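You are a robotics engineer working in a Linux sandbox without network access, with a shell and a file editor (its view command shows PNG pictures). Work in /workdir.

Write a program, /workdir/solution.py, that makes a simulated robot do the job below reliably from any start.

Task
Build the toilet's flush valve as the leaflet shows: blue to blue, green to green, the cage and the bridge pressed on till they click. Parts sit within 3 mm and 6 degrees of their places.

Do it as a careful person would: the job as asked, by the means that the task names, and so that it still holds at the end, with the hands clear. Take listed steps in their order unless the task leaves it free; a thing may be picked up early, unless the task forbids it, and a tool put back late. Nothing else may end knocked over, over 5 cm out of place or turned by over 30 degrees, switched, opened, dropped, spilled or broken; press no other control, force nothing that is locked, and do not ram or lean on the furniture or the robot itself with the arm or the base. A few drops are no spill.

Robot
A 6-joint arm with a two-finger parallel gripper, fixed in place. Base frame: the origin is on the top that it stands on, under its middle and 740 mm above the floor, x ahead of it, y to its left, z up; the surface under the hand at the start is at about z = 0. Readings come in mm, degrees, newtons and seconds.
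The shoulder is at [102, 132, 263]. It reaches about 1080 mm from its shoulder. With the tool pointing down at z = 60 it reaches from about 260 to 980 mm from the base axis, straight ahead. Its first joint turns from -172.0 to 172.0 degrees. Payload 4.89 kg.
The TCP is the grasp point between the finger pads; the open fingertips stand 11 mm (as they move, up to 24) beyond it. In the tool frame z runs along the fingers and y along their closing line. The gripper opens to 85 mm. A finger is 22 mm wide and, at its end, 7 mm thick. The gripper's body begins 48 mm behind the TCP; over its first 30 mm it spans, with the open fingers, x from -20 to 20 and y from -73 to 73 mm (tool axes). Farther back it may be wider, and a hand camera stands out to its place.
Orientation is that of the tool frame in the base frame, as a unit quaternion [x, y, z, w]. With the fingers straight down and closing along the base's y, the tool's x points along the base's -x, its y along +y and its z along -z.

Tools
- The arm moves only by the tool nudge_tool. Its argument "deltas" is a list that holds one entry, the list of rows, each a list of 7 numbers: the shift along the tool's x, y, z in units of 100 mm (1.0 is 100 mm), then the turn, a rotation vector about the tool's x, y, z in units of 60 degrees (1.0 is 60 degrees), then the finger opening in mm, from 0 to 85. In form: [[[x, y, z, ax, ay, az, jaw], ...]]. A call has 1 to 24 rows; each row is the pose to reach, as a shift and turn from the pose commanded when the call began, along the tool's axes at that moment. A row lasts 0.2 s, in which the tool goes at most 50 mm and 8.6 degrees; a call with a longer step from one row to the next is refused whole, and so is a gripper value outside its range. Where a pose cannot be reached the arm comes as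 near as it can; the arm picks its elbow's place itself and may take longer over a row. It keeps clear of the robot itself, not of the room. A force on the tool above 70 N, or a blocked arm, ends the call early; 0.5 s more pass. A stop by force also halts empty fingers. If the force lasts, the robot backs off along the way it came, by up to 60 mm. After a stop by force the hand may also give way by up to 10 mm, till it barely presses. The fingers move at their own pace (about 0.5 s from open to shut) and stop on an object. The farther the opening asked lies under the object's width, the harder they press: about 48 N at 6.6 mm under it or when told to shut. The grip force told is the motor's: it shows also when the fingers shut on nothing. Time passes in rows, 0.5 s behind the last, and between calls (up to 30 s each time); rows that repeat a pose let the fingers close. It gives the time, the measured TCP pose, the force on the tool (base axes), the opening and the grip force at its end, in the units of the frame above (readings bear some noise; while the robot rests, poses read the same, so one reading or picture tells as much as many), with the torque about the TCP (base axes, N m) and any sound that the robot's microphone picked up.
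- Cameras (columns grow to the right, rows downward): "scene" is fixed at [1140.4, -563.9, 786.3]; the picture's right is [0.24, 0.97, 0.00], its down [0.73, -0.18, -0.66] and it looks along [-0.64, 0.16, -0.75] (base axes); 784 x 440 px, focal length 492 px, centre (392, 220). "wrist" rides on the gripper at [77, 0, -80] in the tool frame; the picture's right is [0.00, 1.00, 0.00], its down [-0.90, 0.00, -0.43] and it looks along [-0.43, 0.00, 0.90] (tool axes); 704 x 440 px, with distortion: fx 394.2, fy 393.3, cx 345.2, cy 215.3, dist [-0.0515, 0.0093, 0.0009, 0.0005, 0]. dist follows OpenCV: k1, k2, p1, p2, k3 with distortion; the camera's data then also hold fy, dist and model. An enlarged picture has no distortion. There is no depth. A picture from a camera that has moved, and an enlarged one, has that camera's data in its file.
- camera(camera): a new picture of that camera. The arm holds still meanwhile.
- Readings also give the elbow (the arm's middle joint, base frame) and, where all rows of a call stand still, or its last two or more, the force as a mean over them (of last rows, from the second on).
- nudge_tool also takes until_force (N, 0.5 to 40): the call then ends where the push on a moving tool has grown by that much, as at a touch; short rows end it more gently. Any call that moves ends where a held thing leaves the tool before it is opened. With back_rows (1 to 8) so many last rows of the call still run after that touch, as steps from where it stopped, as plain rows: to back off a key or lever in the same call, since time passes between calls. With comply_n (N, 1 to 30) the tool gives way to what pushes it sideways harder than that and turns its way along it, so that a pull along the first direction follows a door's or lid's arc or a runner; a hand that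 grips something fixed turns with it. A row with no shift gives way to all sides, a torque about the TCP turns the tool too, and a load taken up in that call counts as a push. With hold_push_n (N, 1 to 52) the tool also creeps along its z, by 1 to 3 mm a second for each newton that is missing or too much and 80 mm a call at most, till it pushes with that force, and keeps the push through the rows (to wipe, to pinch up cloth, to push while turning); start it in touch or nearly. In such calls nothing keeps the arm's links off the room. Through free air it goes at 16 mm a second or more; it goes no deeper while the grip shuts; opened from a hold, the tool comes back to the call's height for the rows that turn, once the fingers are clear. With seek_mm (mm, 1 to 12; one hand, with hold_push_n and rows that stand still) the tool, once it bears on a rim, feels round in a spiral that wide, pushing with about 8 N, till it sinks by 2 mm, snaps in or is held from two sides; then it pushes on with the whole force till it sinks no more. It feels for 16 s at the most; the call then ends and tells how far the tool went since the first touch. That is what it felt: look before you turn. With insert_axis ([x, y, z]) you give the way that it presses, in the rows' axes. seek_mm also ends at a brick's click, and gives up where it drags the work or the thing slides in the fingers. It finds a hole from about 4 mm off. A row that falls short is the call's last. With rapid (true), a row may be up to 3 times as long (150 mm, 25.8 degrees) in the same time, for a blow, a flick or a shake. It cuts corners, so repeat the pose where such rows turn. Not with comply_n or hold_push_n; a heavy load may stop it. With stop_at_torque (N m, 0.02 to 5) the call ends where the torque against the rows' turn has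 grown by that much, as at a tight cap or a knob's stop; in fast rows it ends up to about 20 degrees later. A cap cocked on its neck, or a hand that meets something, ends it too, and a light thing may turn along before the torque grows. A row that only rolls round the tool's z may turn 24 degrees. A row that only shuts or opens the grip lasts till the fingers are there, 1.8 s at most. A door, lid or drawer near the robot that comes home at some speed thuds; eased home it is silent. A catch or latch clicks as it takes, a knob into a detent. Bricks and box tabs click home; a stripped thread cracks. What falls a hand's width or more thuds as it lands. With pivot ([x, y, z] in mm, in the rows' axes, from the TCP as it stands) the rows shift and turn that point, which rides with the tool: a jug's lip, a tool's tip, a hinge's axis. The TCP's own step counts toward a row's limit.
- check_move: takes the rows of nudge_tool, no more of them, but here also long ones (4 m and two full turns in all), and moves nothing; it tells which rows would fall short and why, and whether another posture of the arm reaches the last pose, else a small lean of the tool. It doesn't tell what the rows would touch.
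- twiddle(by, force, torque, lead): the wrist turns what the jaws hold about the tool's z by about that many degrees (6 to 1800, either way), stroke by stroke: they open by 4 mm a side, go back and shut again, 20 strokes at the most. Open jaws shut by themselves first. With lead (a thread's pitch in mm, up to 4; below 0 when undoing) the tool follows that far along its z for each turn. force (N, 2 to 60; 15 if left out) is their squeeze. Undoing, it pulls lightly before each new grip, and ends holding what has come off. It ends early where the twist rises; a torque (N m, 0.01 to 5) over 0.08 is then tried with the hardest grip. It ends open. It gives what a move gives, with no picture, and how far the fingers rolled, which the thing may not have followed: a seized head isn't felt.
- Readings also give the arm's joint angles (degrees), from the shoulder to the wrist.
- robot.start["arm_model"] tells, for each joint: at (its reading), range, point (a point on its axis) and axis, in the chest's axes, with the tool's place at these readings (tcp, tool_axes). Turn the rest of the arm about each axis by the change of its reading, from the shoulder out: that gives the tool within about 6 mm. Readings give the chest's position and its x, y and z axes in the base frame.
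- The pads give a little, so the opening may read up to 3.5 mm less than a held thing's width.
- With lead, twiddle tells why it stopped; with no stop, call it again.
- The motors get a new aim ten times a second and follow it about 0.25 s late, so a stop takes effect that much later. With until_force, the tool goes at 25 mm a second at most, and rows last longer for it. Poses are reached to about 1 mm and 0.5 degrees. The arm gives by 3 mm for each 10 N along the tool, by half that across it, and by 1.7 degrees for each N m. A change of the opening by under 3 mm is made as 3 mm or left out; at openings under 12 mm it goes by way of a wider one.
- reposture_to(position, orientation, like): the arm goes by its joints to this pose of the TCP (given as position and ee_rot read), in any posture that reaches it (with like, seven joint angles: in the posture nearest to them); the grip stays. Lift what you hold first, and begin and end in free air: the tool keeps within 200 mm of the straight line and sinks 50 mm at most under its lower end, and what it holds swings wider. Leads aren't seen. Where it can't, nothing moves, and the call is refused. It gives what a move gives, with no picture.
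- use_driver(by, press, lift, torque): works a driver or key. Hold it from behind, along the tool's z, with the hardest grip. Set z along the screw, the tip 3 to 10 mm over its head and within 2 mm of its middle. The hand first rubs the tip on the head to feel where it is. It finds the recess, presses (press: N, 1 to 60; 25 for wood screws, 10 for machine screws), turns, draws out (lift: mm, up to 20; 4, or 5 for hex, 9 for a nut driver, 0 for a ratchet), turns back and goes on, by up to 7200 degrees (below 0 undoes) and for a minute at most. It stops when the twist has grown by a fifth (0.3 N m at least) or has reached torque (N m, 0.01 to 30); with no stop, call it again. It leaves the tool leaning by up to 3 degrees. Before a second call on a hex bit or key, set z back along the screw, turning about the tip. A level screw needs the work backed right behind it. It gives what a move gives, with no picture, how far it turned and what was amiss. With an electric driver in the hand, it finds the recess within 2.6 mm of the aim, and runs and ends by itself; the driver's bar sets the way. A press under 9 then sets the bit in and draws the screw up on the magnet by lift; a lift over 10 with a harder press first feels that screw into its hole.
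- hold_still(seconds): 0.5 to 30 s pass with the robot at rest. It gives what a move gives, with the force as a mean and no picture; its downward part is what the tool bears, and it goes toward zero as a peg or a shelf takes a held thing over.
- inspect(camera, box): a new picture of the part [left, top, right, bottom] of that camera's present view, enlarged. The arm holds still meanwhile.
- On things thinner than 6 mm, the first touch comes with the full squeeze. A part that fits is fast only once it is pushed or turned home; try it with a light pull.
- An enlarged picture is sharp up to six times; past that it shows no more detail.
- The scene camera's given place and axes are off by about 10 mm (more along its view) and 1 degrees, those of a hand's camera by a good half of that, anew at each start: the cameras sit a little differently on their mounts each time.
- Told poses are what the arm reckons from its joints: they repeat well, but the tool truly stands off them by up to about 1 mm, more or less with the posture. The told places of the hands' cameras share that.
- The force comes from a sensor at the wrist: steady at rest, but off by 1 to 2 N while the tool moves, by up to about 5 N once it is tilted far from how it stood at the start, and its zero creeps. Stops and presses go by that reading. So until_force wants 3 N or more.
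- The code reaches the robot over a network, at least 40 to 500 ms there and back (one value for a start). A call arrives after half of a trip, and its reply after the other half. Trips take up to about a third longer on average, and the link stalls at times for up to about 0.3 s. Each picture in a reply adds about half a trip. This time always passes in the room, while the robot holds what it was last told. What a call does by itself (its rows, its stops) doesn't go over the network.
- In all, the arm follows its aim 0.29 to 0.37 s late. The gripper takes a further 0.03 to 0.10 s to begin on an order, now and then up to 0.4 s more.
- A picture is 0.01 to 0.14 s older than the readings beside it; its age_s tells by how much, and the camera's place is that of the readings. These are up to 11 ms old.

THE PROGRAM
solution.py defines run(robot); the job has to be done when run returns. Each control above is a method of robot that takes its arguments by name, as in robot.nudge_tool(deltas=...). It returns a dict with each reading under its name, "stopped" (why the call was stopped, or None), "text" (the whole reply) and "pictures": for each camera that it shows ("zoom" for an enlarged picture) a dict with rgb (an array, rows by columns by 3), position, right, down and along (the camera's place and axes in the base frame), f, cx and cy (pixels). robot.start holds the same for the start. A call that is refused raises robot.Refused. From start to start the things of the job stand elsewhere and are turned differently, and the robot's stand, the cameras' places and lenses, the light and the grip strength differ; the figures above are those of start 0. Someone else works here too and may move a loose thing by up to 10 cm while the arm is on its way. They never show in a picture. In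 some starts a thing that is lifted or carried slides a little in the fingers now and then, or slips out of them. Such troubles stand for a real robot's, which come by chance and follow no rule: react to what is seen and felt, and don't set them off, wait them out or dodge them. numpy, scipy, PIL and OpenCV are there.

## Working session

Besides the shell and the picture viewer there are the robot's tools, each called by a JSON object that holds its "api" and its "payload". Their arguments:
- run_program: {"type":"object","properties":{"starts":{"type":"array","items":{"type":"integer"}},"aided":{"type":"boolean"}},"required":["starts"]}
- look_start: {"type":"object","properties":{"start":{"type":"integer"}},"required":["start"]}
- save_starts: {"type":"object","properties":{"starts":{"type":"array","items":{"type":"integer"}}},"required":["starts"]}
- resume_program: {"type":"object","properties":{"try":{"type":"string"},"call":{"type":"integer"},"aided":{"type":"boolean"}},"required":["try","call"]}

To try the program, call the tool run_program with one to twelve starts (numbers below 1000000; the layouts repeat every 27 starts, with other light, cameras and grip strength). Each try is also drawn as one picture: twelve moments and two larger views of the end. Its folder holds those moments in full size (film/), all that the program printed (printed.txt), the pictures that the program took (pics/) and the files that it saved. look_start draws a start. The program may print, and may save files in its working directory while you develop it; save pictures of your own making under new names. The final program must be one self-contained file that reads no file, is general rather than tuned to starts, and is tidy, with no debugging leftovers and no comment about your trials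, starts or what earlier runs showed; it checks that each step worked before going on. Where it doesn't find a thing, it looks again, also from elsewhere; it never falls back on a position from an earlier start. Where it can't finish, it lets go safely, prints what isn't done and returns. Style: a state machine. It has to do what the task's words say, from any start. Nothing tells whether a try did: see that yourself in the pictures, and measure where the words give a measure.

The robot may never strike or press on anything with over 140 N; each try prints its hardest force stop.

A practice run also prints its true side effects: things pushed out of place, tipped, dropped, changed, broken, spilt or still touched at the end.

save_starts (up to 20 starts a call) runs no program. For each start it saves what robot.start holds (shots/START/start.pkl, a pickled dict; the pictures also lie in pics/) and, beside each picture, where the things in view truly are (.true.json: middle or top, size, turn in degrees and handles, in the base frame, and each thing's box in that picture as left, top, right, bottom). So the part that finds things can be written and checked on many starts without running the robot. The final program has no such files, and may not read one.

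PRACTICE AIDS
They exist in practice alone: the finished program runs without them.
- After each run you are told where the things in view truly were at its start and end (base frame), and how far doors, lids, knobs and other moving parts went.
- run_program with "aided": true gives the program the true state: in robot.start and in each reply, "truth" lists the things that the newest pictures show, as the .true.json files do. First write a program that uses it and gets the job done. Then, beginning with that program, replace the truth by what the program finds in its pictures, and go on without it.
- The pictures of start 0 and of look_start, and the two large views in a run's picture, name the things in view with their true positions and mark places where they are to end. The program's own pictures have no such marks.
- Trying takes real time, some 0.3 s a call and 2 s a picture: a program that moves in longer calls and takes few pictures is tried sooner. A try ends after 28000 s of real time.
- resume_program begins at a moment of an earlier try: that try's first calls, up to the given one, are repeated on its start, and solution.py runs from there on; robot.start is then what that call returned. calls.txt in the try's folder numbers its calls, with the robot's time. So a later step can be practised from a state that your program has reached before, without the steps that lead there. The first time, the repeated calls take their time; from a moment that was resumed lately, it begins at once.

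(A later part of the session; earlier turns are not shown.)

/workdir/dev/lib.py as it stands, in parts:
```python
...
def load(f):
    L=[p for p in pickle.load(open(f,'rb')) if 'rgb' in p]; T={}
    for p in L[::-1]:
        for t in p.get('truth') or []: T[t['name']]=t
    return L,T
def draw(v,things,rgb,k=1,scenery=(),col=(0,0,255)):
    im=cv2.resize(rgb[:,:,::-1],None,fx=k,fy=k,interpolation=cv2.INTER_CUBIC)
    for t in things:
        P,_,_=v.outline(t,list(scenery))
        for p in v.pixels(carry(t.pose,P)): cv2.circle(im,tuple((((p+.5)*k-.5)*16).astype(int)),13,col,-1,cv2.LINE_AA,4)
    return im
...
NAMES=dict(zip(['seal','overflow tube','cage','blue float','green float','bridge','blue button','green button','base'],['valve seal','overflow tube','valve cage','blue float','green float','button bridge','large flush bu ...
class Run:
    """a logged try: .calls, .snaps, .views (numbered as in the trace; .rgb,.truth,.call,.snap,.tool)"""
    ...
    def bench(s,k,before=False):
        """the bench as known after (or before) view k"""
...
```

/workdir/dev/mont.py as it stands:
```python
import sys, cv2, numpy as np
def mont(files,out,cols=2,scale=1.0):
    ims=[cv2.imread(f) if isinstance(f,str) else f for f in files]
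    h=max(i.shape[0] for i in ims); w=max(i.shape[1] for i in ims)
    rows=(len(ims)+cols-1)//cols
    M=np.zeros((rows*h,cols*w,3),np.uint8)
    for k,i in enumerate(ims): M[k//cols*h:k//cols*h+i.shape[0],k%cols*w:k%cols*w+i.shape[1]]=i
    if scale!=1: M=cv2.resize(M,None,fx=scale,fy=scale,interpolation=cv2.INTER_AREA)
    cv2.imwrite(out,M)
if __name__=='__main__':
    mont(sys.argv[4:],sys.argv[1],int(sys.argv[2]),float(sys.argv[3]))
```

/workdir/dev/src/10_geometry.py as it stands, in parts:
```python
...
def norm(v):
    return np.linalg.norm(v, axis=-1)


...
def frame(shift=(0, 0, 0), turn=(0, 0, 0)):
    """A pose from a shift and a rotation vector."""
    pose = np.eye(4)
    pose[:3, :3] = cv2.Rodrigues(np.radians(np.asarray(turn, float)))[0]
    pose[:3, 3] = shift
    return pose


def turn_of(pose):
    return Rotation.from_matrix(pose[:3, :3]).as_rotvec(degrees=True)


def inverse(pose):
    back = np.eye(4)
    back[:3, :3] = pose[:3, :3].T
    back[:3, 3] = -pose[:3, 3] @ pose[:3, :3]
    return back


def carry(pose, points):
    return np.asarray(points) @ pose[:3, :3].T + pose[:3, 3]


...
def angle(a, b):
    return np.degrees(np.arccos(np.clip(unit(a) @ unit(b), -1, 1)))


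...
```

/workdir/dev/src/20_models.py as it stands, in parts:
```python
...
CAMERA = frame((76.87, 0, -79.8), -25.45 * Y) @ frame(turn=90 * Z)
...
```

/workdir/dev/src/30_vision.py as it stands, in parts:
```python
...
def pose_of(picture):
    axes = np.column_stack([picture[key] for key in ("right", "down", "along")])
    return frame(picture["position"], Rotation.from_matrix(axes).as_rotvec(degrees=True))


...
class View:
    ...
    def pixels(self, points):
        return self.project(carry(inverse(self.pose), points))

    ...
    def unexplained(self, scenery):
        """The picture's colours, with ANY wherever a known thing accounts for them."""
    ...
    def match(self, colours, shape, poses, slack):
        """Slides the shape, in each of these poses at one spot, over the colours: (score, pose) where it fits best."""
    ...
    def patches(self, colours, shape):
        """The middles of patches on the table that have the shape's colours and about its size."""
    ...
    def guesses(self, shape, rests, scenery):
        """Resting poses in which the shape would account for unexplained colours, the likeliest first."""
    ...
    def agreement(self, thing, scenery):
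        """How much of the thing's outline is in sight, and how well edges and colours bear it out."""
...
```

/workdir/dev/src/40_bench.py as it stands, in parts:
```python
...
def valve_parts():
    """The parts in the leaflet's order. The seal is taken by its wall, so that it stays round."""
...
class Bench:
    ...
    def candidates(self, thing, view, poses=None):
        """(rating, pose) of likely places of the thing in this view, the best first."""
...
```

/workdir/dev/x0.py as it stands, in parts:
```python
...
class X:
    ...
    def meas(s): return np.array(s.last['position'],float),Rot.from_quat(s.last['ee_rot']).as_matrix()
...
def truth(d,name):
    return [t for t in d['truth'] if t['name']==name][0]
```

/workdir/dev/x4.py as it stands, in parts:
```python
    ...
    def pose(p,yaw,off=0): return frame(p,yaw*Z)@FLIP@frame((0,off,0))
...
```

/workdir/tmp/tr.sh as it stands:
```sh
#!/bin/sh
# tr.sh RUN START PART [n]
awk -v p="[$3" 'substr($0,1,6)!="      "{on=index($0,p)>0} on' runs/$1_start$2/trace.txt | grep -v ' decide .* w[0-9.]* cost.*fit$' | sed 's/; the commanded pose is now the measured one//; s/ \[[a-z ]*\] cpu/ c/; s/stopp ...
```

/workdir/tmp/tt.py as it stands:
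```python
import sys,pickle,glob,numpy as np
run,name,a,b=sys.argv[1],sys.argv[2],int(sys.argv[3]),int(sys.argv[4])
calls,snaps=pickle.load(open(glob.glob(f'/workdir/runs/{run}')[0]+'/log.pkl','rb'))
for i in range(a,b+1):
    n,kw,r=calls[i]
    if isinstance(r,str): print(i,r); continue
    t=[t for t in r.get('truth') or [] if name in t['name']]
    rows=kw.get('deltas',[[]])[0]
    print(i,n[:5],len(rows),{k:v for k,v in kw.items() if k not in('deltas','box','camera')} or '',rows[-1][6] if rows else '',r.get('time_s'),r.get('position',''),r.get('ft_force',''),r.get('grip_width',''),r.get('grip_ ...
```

View /workdir/tmp/o.png

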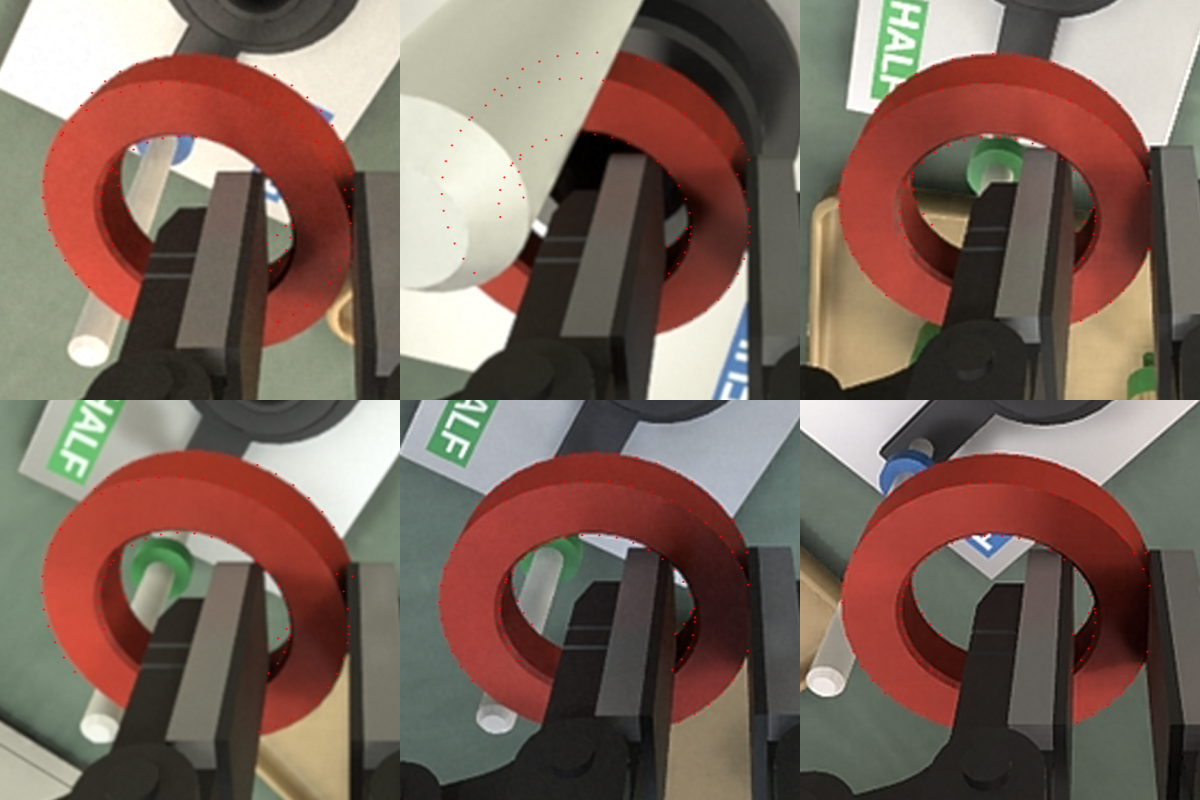

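```bash
cd /workdir; tmp/tr.sh 016 3 cage 40; python3 tmp/tt.py 016_start3 "cage" 56 70 | cut -c1-190;  python3 tmp/tt.py 016_start3 "base" 1 130 | awk -F'|' '$2!=l && $2!=""{print substr($1,1,10) $2; l=$2}'; tmp/tr.sh 016 0 "blue button" 14;python3 tmp/tt.py 016_start11 "small" 128 133 | cut -c1-190
```

```text
 112.8 #43 v13 tick_off c0 at [269.4, -522.2, 190.3] w32.0
 112.8 #43 v13 decide c1 at [269.4, -522.2, 190.3] w32.0 cost16 lean0 open79 
 117.6 #45 v14 approach c1 at [371.4, -332.3, 117.6] w79.6 cost16 lean0 open79 
      track cage share1.00 [0.4, 0.2, -0.5] mark0.64
 126.8 #48 v14 grasp c0 at [371.7, -333.5, 185.2] w56.8
 126.8 #48 v14 decide c0 at [371.7, -333.5, 185.2] w56.8 cost16 lean0 open79 
 130.7 #49 v14 bring c0 at [264.0, -542.4, 227.8] w56.8 cost9 lean0 open65 fit
 134.2 #51 v15 align c0 at [266.1, -541.3, 192.3] w56.8 cost9 lean1 open65 fit
      held [0.5, 0.0, -2.8] [-0.2, 0.6, 0.0] share1.00 mark0.60
      track base share0.60 [0.3, 0.6, -0.0] mark0.72 fresh
 134.2 #52 v16 align c1 at [265.6, -541.1, 192.3] w56.8 cost9 lean1 open65 fit
      held [-0.0, -0.1, 0.1] [-0.0, -0.0, 0.0] share1.00 mark0.62
      track base share0.57 [-0.2, -0.4, -0.0] mark0.74 fresh
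 141.6 #54 v16 insert c0 at [264.2, -541.4, 120.9] w56.8
      #54 row 6: the force on the tool changed by as much as was asked; the commanded pos | None F[-0.7, 0.1, 1.3]
 144.5 #55 v16 stuck c0 at [264.5, -541.0, 199.9] w56.8
 144.5 #56 v17 align c0 at [264.2, -540.6, 199.7] w56.8 cost9 lean1 open65 fit
      held [-0.0, 0.1, 0.1] [0.0, -0.0, 0.0] share1.00 mark0.61
      track base share0.58 [0.1, 0.1, -0.0] mark0.75 fresh
 152.1 #58 v17 insert c0 at [264.5, -541.4, 120.8] w56.8
      #58 row 7: the force on the tool changed by as much as was asked; the commanded pos | None F[-0.4, -0.6, 0.0]
 157.3 #60 v17 stuck c0 at [264.3, -542.2, 101.5] w56.8
      #59 row 3: it sank and bears again, or is held from two sides; the commanded pose i | None F[0.0, -1.2, 1.1]
 160.8 #62 v17 release c0 at [264.4, -541.8, 164.5] w66.0
 169.9 #66 v17 press c0 at [265.0, -542.0, 150.4] w34.0
      #64 row 12: the force on the tool changed by as much as was asked; the commanded po | None F[-0.6, -0.2, 0.0]
      #65 None | snap F[-2.0, 7.7, 26.0]
 169.9 #66 v17 decide c0 at [265.0, -542.0, 150.4] w34.0 cost6 lean0 openNone 
 172.3 #68 v18 check c1 at [274.7, -523.8, 187.7] w34.0
      track base share0.54 [-0.2, -0.5, -0.0] mark0.76 fresh
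      off [0.0, 0.0, -2.2] tilt1.2 r0.67 base0.60
56 inspe 0   None       | [265.0, -541.0, 161.0] y-106.0 t1
57 nudge 21 {'until_force': 12} 50.0 150.0 [265.5, -541.9, 134.3] [-0.4, -0.3, -0.7] 56.8 41.4   | [266.0, -543.0, 95.0] y-106.0 t1
58 nudge 11 {'until_force': 12} 50.0 152.1 [264.5, -541.4, 120.8] [-0.4, -0.6, 0.0] 56.8 41.7 stopped in row 7: the force on the tool   | [265.0, -542.0, 82.0] y-106.0 t1
59 nudge 3 {'hold_push_n': 8, 'seek_mm': 4, 'insert_axis': [0.01206600638964839, -0.0058501849161929145, 0.9999100893711651]} 50.0 156.1 [264.3, -542.1, 101.5] [0.0, -1.2, 1.1] 56.8 42.2 sto
60 nudge 2 {'until_force': 12} 50.0 157.3 [264.3, -542.2, 101.5] [0.0, -0.3, 2.5] 56.8 42.0   | [265.0, -543.0, 62.0] y-105.0 t1
61 nudge 3  65.0 158.8 [264.3, -542.0, 100.2] [0.0, -0.2, -0.5] 66.0 0.1   | [266.0, -543.0, 62.0] y-105.0 t0
62 nudge 6  65.0 160.8 [264.4, -541.8, 164.5] [-0.2, -0.6, -1.0] 66.0 0.0   | [266.0, -543.0, 62.0] y-105.0 t0
63 nudge 6  34.0 163.0 [264.3, -542.6, 169.0] [-0.5, 0.0, -0.8] 34.0 0.1   | [266.0, -543.0, 62.0] y-105.0 t0
64 nudge 12 {'until_force': 7} 34.0 166.2 [265.0, -542.2, 127.6] [-0.6, -0.2, 0.0] 34.0 0.0 stopped in row 12: the force on the tool  | [266.0, -543.0, 62.0] y-105.0 t0
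65 nudge 7 {'hold_push_n': 26} 34.0 168.3 [265.0, -542.3, 126.3] [-2.0, 7.7, 26.0] 34.8 4.2  snap | [265.0, -544.0, 61.0] y-105.0 t0
66 nudge 4  34.0 169.9 [265.0, -542.0, 150.4] [-0.3, -0.3, -1.2] 34.0 0.0   | [265.0, -544.0, 61.0] y-105.0 t0
67 nudge 7  34.0 172.3 [275.1, -524.0, 187.8] [-1.2, -0.9, -1.1] 34.0 0.1   | [265.0, -544.0, 61.0] y-105.0 t0
68 inspe 0   None       | [265.0, -544.0, 61.0] y-105.0 t0
69 nudge 9  51.0 177.6 [312.3, -756.5, 126.1] [-0.3, 0.1, -0.2] 50.8 0.1   | [265.0, -544.0, 61.0] y-105.0 t0
70 inspe 0   None       | [265.0, -544.0, 61.0] y-105.0 t0
1 camer 0  [265.0, -543.0, 63.0] y-75.0 t0
23 nudge 7 [265.0, -544.0, 63.0] y-75.0 t0
77 nudge 1 [265.0, -543.0, 63.0] y-75.0 t0
107 nudge  [266.0, -546.0, 63.0] y-75.0 t0
 384.8 #129 v31 tick_off c0 at [543.9, -453.8, 254.8] w0.0
 384.8 #129 v31 decide c3 at [543.9, -453.8, 254.8] w0.0
 395.3 #132 v32 search c2 at [187.5, 216.4, 295.4] w0.0
      track blue button share1.00 LOST
 395.3 #132 v32 decide c0 at [187.5, 216.4, 295.4] w0.0
 395.3 #132 v32 search c0 at [187.5, 216.4, 295.4] w0.0
 400.3 #134 v33 scan c1 at [370.6, 321.7, 373.4] w0.0
 404.4 #136 v34 search c1 at [240.6, 226.6, 277.8] w0.0
 404.4 #136 v34 decide c4 at [240.6, 226.6, 277.8] w0.0 cost36 lean0 open48.7 
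 415.5 #138 v35 approach c1 at [275.3, -286.1, 125.7] w48.4 cost29 lean0 open48.7 
      track blue button share1.00 [-0.2, -0.3, -0.2] mark0.71
 426.3 #141 v35 grasp c0 at [276.5, -286.3, 152.0] w26.8
 426.3 #141 v35 decide c0 at [276.5, -286.3, 152.0] w26.8 cost29 lean0 open48.7 
 429.8 #142 v35 bring c0 at [559.0, -462.7, 206.5] w26.8 cost10 lean0 open34.7 fit
128 inspe 0   None       | [339.0, -767.0, 22.0] y51.0 t0
129 nudge 19 {'until_force': 7} 40.6 437.9 [339.8, -769.9, 52.4] [0.0, -0.3, 0.5] 40.8 0.1   | [339.0, -767.0, 22.0] y51.0 t0
130 nudge 11  40.6 441.1 [339.3, -769.2, 192.3] [0.3, 0.1, -0.6] 40.8 0.0   | [339.0, -767.0, 22.0] y51.0 t0
131 nudge 5  40.6 447.2 [340.2, -767.8, 127.7] [-0.1, -0.1, 0.0] 40.8 0.0   | [339.0, -767.0, 22.0] y51.0 t0
132 inspe 0   None       | [339.0, -767.0, 22.0] y51.0 t0
133 nudge 19 {'until_force': 7} 40.6 453.0 [340.3, -768.4, 52.3] [0.1, -0.4, -0.2] 40.8 0.1   | [339.0, -767.0, 22.0] y51.0 t0
```

```bash
cd /workdir; cat > tmp/cmd.py <<'E'
exec(open('/workdir/dev/lib.py').read())
A=[];B=[];RA=[];RB=[];D=[]
for d in sorted(glob.glob('runs/016_start*')):
    c,sn=pickle.load(open(d+'/log.pkl','rb'))
    P=lambda r:frame(r['position'],Rotation.from_quat(r['ee_rot']).as_rotvec(degrees=True))
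    cmd=meas=P(c[0][2]); seq=[]
    for k,(n,kw,r) in enumerate(c[1:],1):
        if isinstance(r,str): continue
        if n=='inspect': meas=pose_of(r['pictures']['zoom'])@inverse(CAMERA); pic=True; continue
        if 'position' not in r: continue
        new=P(r)
        if n!='nudge_tool' or r['stopped'] or 'hold_push_n' in kw: cmd=meas=new; pic=False; seq.append('|'); continue
        row=np.array(kw['deltas'][0][-1]); step=frame(row[:3]*100,row[3:6]*60); cmd=cmd@step; want=meas@step
        if norm((new-cmd)[:3,3])>6: cmd=new; seq.append('!')
        elif 'until_force' in kw and c[k-1][0]=='inspect' and abs(r['ft_force'][2])<3:
            A.append((new-want)[:3,3]); B.append((new-cmd)[:3,3]); RA.append(turn_of(inverse(want)@new)); RB.append(turn_of(inverse(cmd)@new))
        seq.append(np.round((new-cmd)[:3,3],1).tolist()); meas=new
    if d.endswith('t11'): print(*seq[-22:])
    D.append((d[-2:],np.array([s for s in seq if type(s)==list]).std(0)))
print(len(A),'measured',np.std(A,0),np.std(RA,0),'commanded',np.std(B,0),np.std(RB,0),np.mean(A,0),np.mean(B,0)); print(np.percentile(norm(np.array(A)[:,:2]),[50,90,100]),np.percentile(norm(np.array(B)[:,:2]),[50,90,100])); print(D)
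E
python3 tmp/cmd.py
```

```text
[-0.2, 0.2, -0.0] [-0.2, -0.1, -0.2] [-0.1, -0.1, 0.0] [-0.1, -0.0, 0.1] [0.1, -0.5, 0.1] [-0.1, 0.5, -0.2] [-0.4, -0.1, 0.4] [-0.4, -0.1, 0.4] [-0.2, -0.1, -0.3] [-0.1, -0.5, -0.4] [-0.0, 0.6, -0.0] [-0.2, -1.0, 0.1] [-0.1, -0.0, -0.1] [-0.1, -0.4, 0.2] [-0.1, -0.1, 0.3] [-0.3, -0.8, 0.7] [-0.3, -0.4, 0.1] [0.4, -0.2, 0.5] [0.1, -0.5, 1.8] [0.1, -0.4, 1.4] [0.0, -0.3, -0.1] [0.0, -0.2, 0.5]
184 measured [0.57 0.5  0.53] [0.19 0.19 0.19] commanded [0.63 0.43 0.57] [0.17 0.17 0.15] [-0.15 -0.32  0.19] [-0.14 -0.13  0.12]
[0.65 1.23 2.41] [0.57 0.98 4.06]
[('t0', array([1.55, 0.81, 0.85])), ('t1', array([0.4 , 0.46, 0.77])), ('10', array([0.48, 0.43, 0.87])), ('11', array([0.51, 0.34, 0.56])), ('13', array([0.53, 0.37, 0.73])), ('16', array([0.58, 0.45, 0.91])), ('t2', array([0.38, 0.39, 0.99])), ('t3', array([0.43, 0.43, 0.65])), ('t4', array([0.37, 0.47, 0.68])), ('t6', array([0.3 , 0.34, 0.62])), ('t7', array([0.28, 0.26, 0.3 ])), ('t8', array([0.49, 0.31, 0.85]))]
```

```bash
cd /workdir; cat > tmp/ts.py <<'E'
exec(open('/workdir/dev/lib.py').read())
for d in sorted(glob.glob(f'runs/{sys.argv[1]}_start*')):
    c,sn=pickle.load(open(d+'/log.pkl','rb')); x=[x for x in sn if x['state']=='take_stock']
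    if not x: print(d,'no stock'); continue
    x=x[-1]; T={}
    for n,kw,r in c[:x['call']+1]:
        if not isinstance(r,str): T.update({t['name']:t for t in r.get('truth') or []})
    out=[]
    for p in valve_parts():
        t=T.get(NAMES[p.name]); P=x['parts'][p.name]
        if P is None: out.append(p.name+' none')
        elif t:
            e=carry(P,p.shape.middle)-t['centre']; a=angle(P[:3,2],Z)
            if norm(e)>3 or abs(min(a,180-a)-min(t['tilt'],180-t['tilt']))>6: out.append(f"{p.name} {np.round(e)} t{a:.0f}/{t['tilt']}")
    print(d[9:],out)
E
python3 tmp/ts.py 016; python3 - <<'E'
exec(open('/workdir/dev/lib.py').read())
R=Run('016_start0'); b=R.bench(5); p=b.parts[6]; print(p.middle)
cv2.imwrite('tmp/o.png',np.hstack([draw(v,[p],v.rgb,1) for v in R.views[4:6]]))
for v in R.views[3:6]: print(v.agreement(p,b.scenery),[(round(r,2),carry(P,p.shape.middle).round()) for r,P in b.candidates(p,v)[:3]])
E
```

```text
start0 ['blue button [-112.  458.   -7.] t86/0']
start1 ['green button [ 1. -1.  4.] t5/0']
start10 []
start11 []
start13 []
start16 []
start2 []
start3 []
start4 ['blue button none']
start6 ['blue button [0. 2. 4.] t0/0']
start7 []
start8 []
[164.89 171.23  14.88]
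(0.0, 0.0) []
(0.0, 0.0) []
(np.float64(0.6336633663366337), np.float64(0.6141650893776186)) [(np.float64(0.52), array([164., 173.,  14.])), (np.float64(0.48), array([177., 144.,  13.])), (np.float64(0.47), array([175., 143.,  14.]))]
```

View /workdir/tmp/o.png

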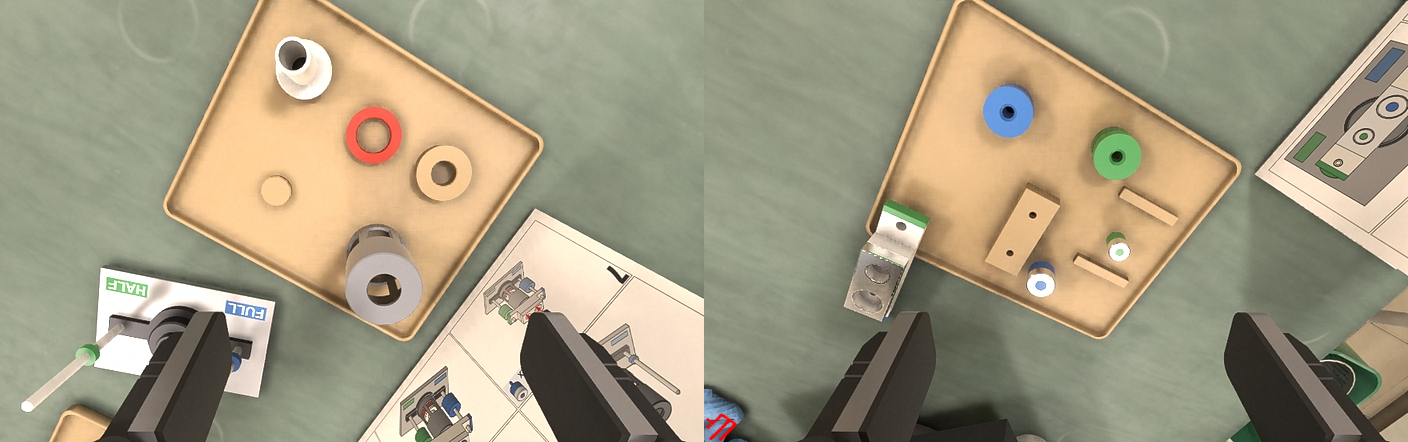

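```bash
cd /workdir; python3 - <<'E'
exec(open('/workdir/dev/lib.py').read())
for run,k in (('016_start0',5),('016_start4',5)):
    R=Run(run); b=R.bench(k); p=b.parts[6]; p.pose=None; v=R.views[k]; T=v.truth[NAMES[p.name]]['centre']; col=v.unexplained(b.scenery)
    print(T,[s[:2].round() for s in v.patches(col,p.shape)])
    print([(carry(P,p.shape.middle).round().tolist(),round(angle(P[:3,2],Z))) for P in v.guesses(p.shape,p.rests,b.scenery)])
    P=frame(np.array(T)-p.shape.middle); print(v.match(col,p.shape,[P],4)[0][0], b.candidates(p,v,[P])[0][0])
E
```

```text
[277.0, -287.0, 22.0] [array([188., 140.]), array([ 266., -285.]), array([171., 157.]), array([158., 174.]), array([210., 140.]), array([ 288., -285.]), array([166., 135.])]
[([161.0, 173.0, 13.0], 90), ([155.0, 174.0, 18.0], 180), ([174.0, 144.0, 13.0], 90), ([177.0, 145.0, 13.0], 90), ([166.0, 162.0, 18.0], 180), ([166.0, 160.0, 18.0], 0), ([158.0, 170.0, 18.0], 0)]
0.1587824821472168 0.5963237666269796
[245.0, -321.0, 22.0] [array([ 231., -319.]), array([ 253., -323.]), array([ 214., -332.]), array([ 236., -341.]), array([ 244., -302.]), array([ 223., -298.])]
[([246.0, -281.0, 17.0], 90), ([243.0, -283.0, 17.0], 90), ([260.0, -363.0, 17.0], 90), ([249.0, -359.0, 22.0], 180), ([264.0, -354.0, 17.0], 90), ([256.0, -286.0, 22.0], 180), ([272.0, -343.0, 17.0], 90), ([264.0, -280.0, 22.0], 180), ([267.0, -286.0, 22.0], 0), ([272.0, -346.0, 17.0], 90)]
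-0.2720542550086975 0.4814777987842385
```

```bash
cd /workdir; cat > tmp/cls.py <<'E'
exec(open('/workdir/dev/lib.py').read())
PAL=np.array([(90,120,90),(100,170,220),(0,0,255),(255,60,0),(0,220,0),(200,200,200),(0,0,0)],np.uint8)
rows=[]
for a in sys.argv[1:]:
    run,k,i=a.split(':'); R=Run(run); k=int(k); b=R.bench(k); p=valve_parts()[int(i)]; v=R.views[k]; T=np.array(v.truth[NAMES[p.name]]['centre'])
    x,y=v.pixels(T).astype(int); r=int(1.8*p.shape.radius*v.f/norm(T-v.pose[:3,3])); cut=lambda im:cv2.resize(cv2.copyMakeBorder(im,r,r,r,r,0)[y:y+2*r,x:x+2*r],(260,260),interpolation=cv2.INTER_NEAREST)
    for q in b.parts:
        if q.name==p.name: q.pose=None
    rows.append(np.vstack([cut(v.rgb[:,:,::-1]),cut(PAL[v.unexplained(b.scenery)])])); print(a,v.camera.tint)
cv2.imwrite('tmp/o.png',np.hstack(rows))
E
python3 tmp/cls.py 016_start0:5:6 016_start4:5:6 016_start6:4:6 016_start11:4:7 016_start1:4:7
```

```text
016_start0:5:6 0.09819884777069118
016_start4:5:6 0.10351663589477582
016_start6:4:6 0.04950482845306461Traceback (most recent call last):
  File "/workdir/tmp/cls.py", line 9, in <module>
    rows.append(np.vstack([cut(v.rgb[:,:,::-1]),cut(PAL[v.unexplained(b.scenery)])])); print(a,v.camera.tint)
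                           ~~~^^^^^^^^^^^^^^^^^
  File "/workdir/tmp/cls.py", line 6, in <lambda>
    x,y=v.pixels(T).astype(int); r=int(1.8*p.shape.radius*v.f/norm(T-v.pose[:3,3])); cut=lambda im:cv2.resize(cv2.copyMakeBorder(im,r,r,r,r,0)[y:y+2*r,x:x+2*r],(260,260),interpolation=cv2.INTER_NEAREST)
                                                                                                   ~~~~~~~~~~^^^^^^^^^^^^^^^^^^^^^^^^^^^^^^^^^^^^^^^^^^^^^^^^^^^^^^^^^^^^^^^^^^^^^^^^^^^^^^^^^^^^^^^^^^^^^
cv2.error: OpenCV(4.12.0) /io/opencv/modules/imgproc/src/resize.cpp:4208: error: (-215:Assertion failed) !ssize.empty() in function 'resize'
```

View /workdir/tmp/o.png

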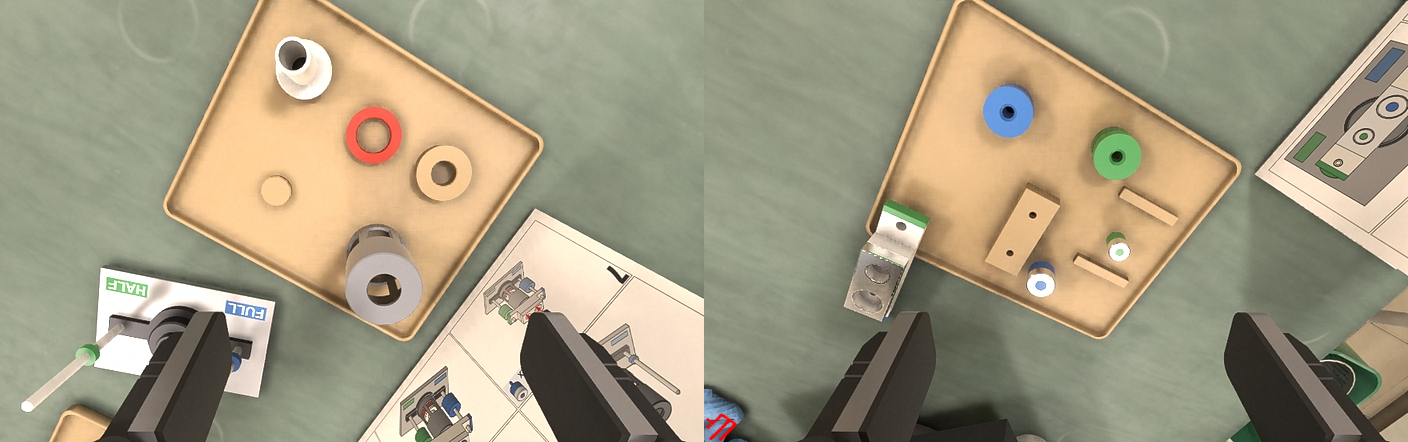

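```bash
cd /workdir; python3 tmp/cls.py 016_start0:5:6 016_start4:5:6 016_start6:4:6 016_start11:5:7 016_start1:5:7 2>&1 | tail -2 || true;  python3 tmp/cls.py 016_start0:5:6 016_start4:5:6 016_start6:4:6 016_start4:5:7
```

```text
cv2.error: OpenCV(4.12.0) /io/opencv/modules/imgproc/src/resize.cpp:4208: error: (-215:Assertion failed) !ssize.empty() in function 'resize'

016_start0:5:6 0.09819884777069118
016_start4:5:6 0.10351663589477582
016_start6:4:6 0.04950482845306461
016_start4:5:7 0.10351663589477582
```

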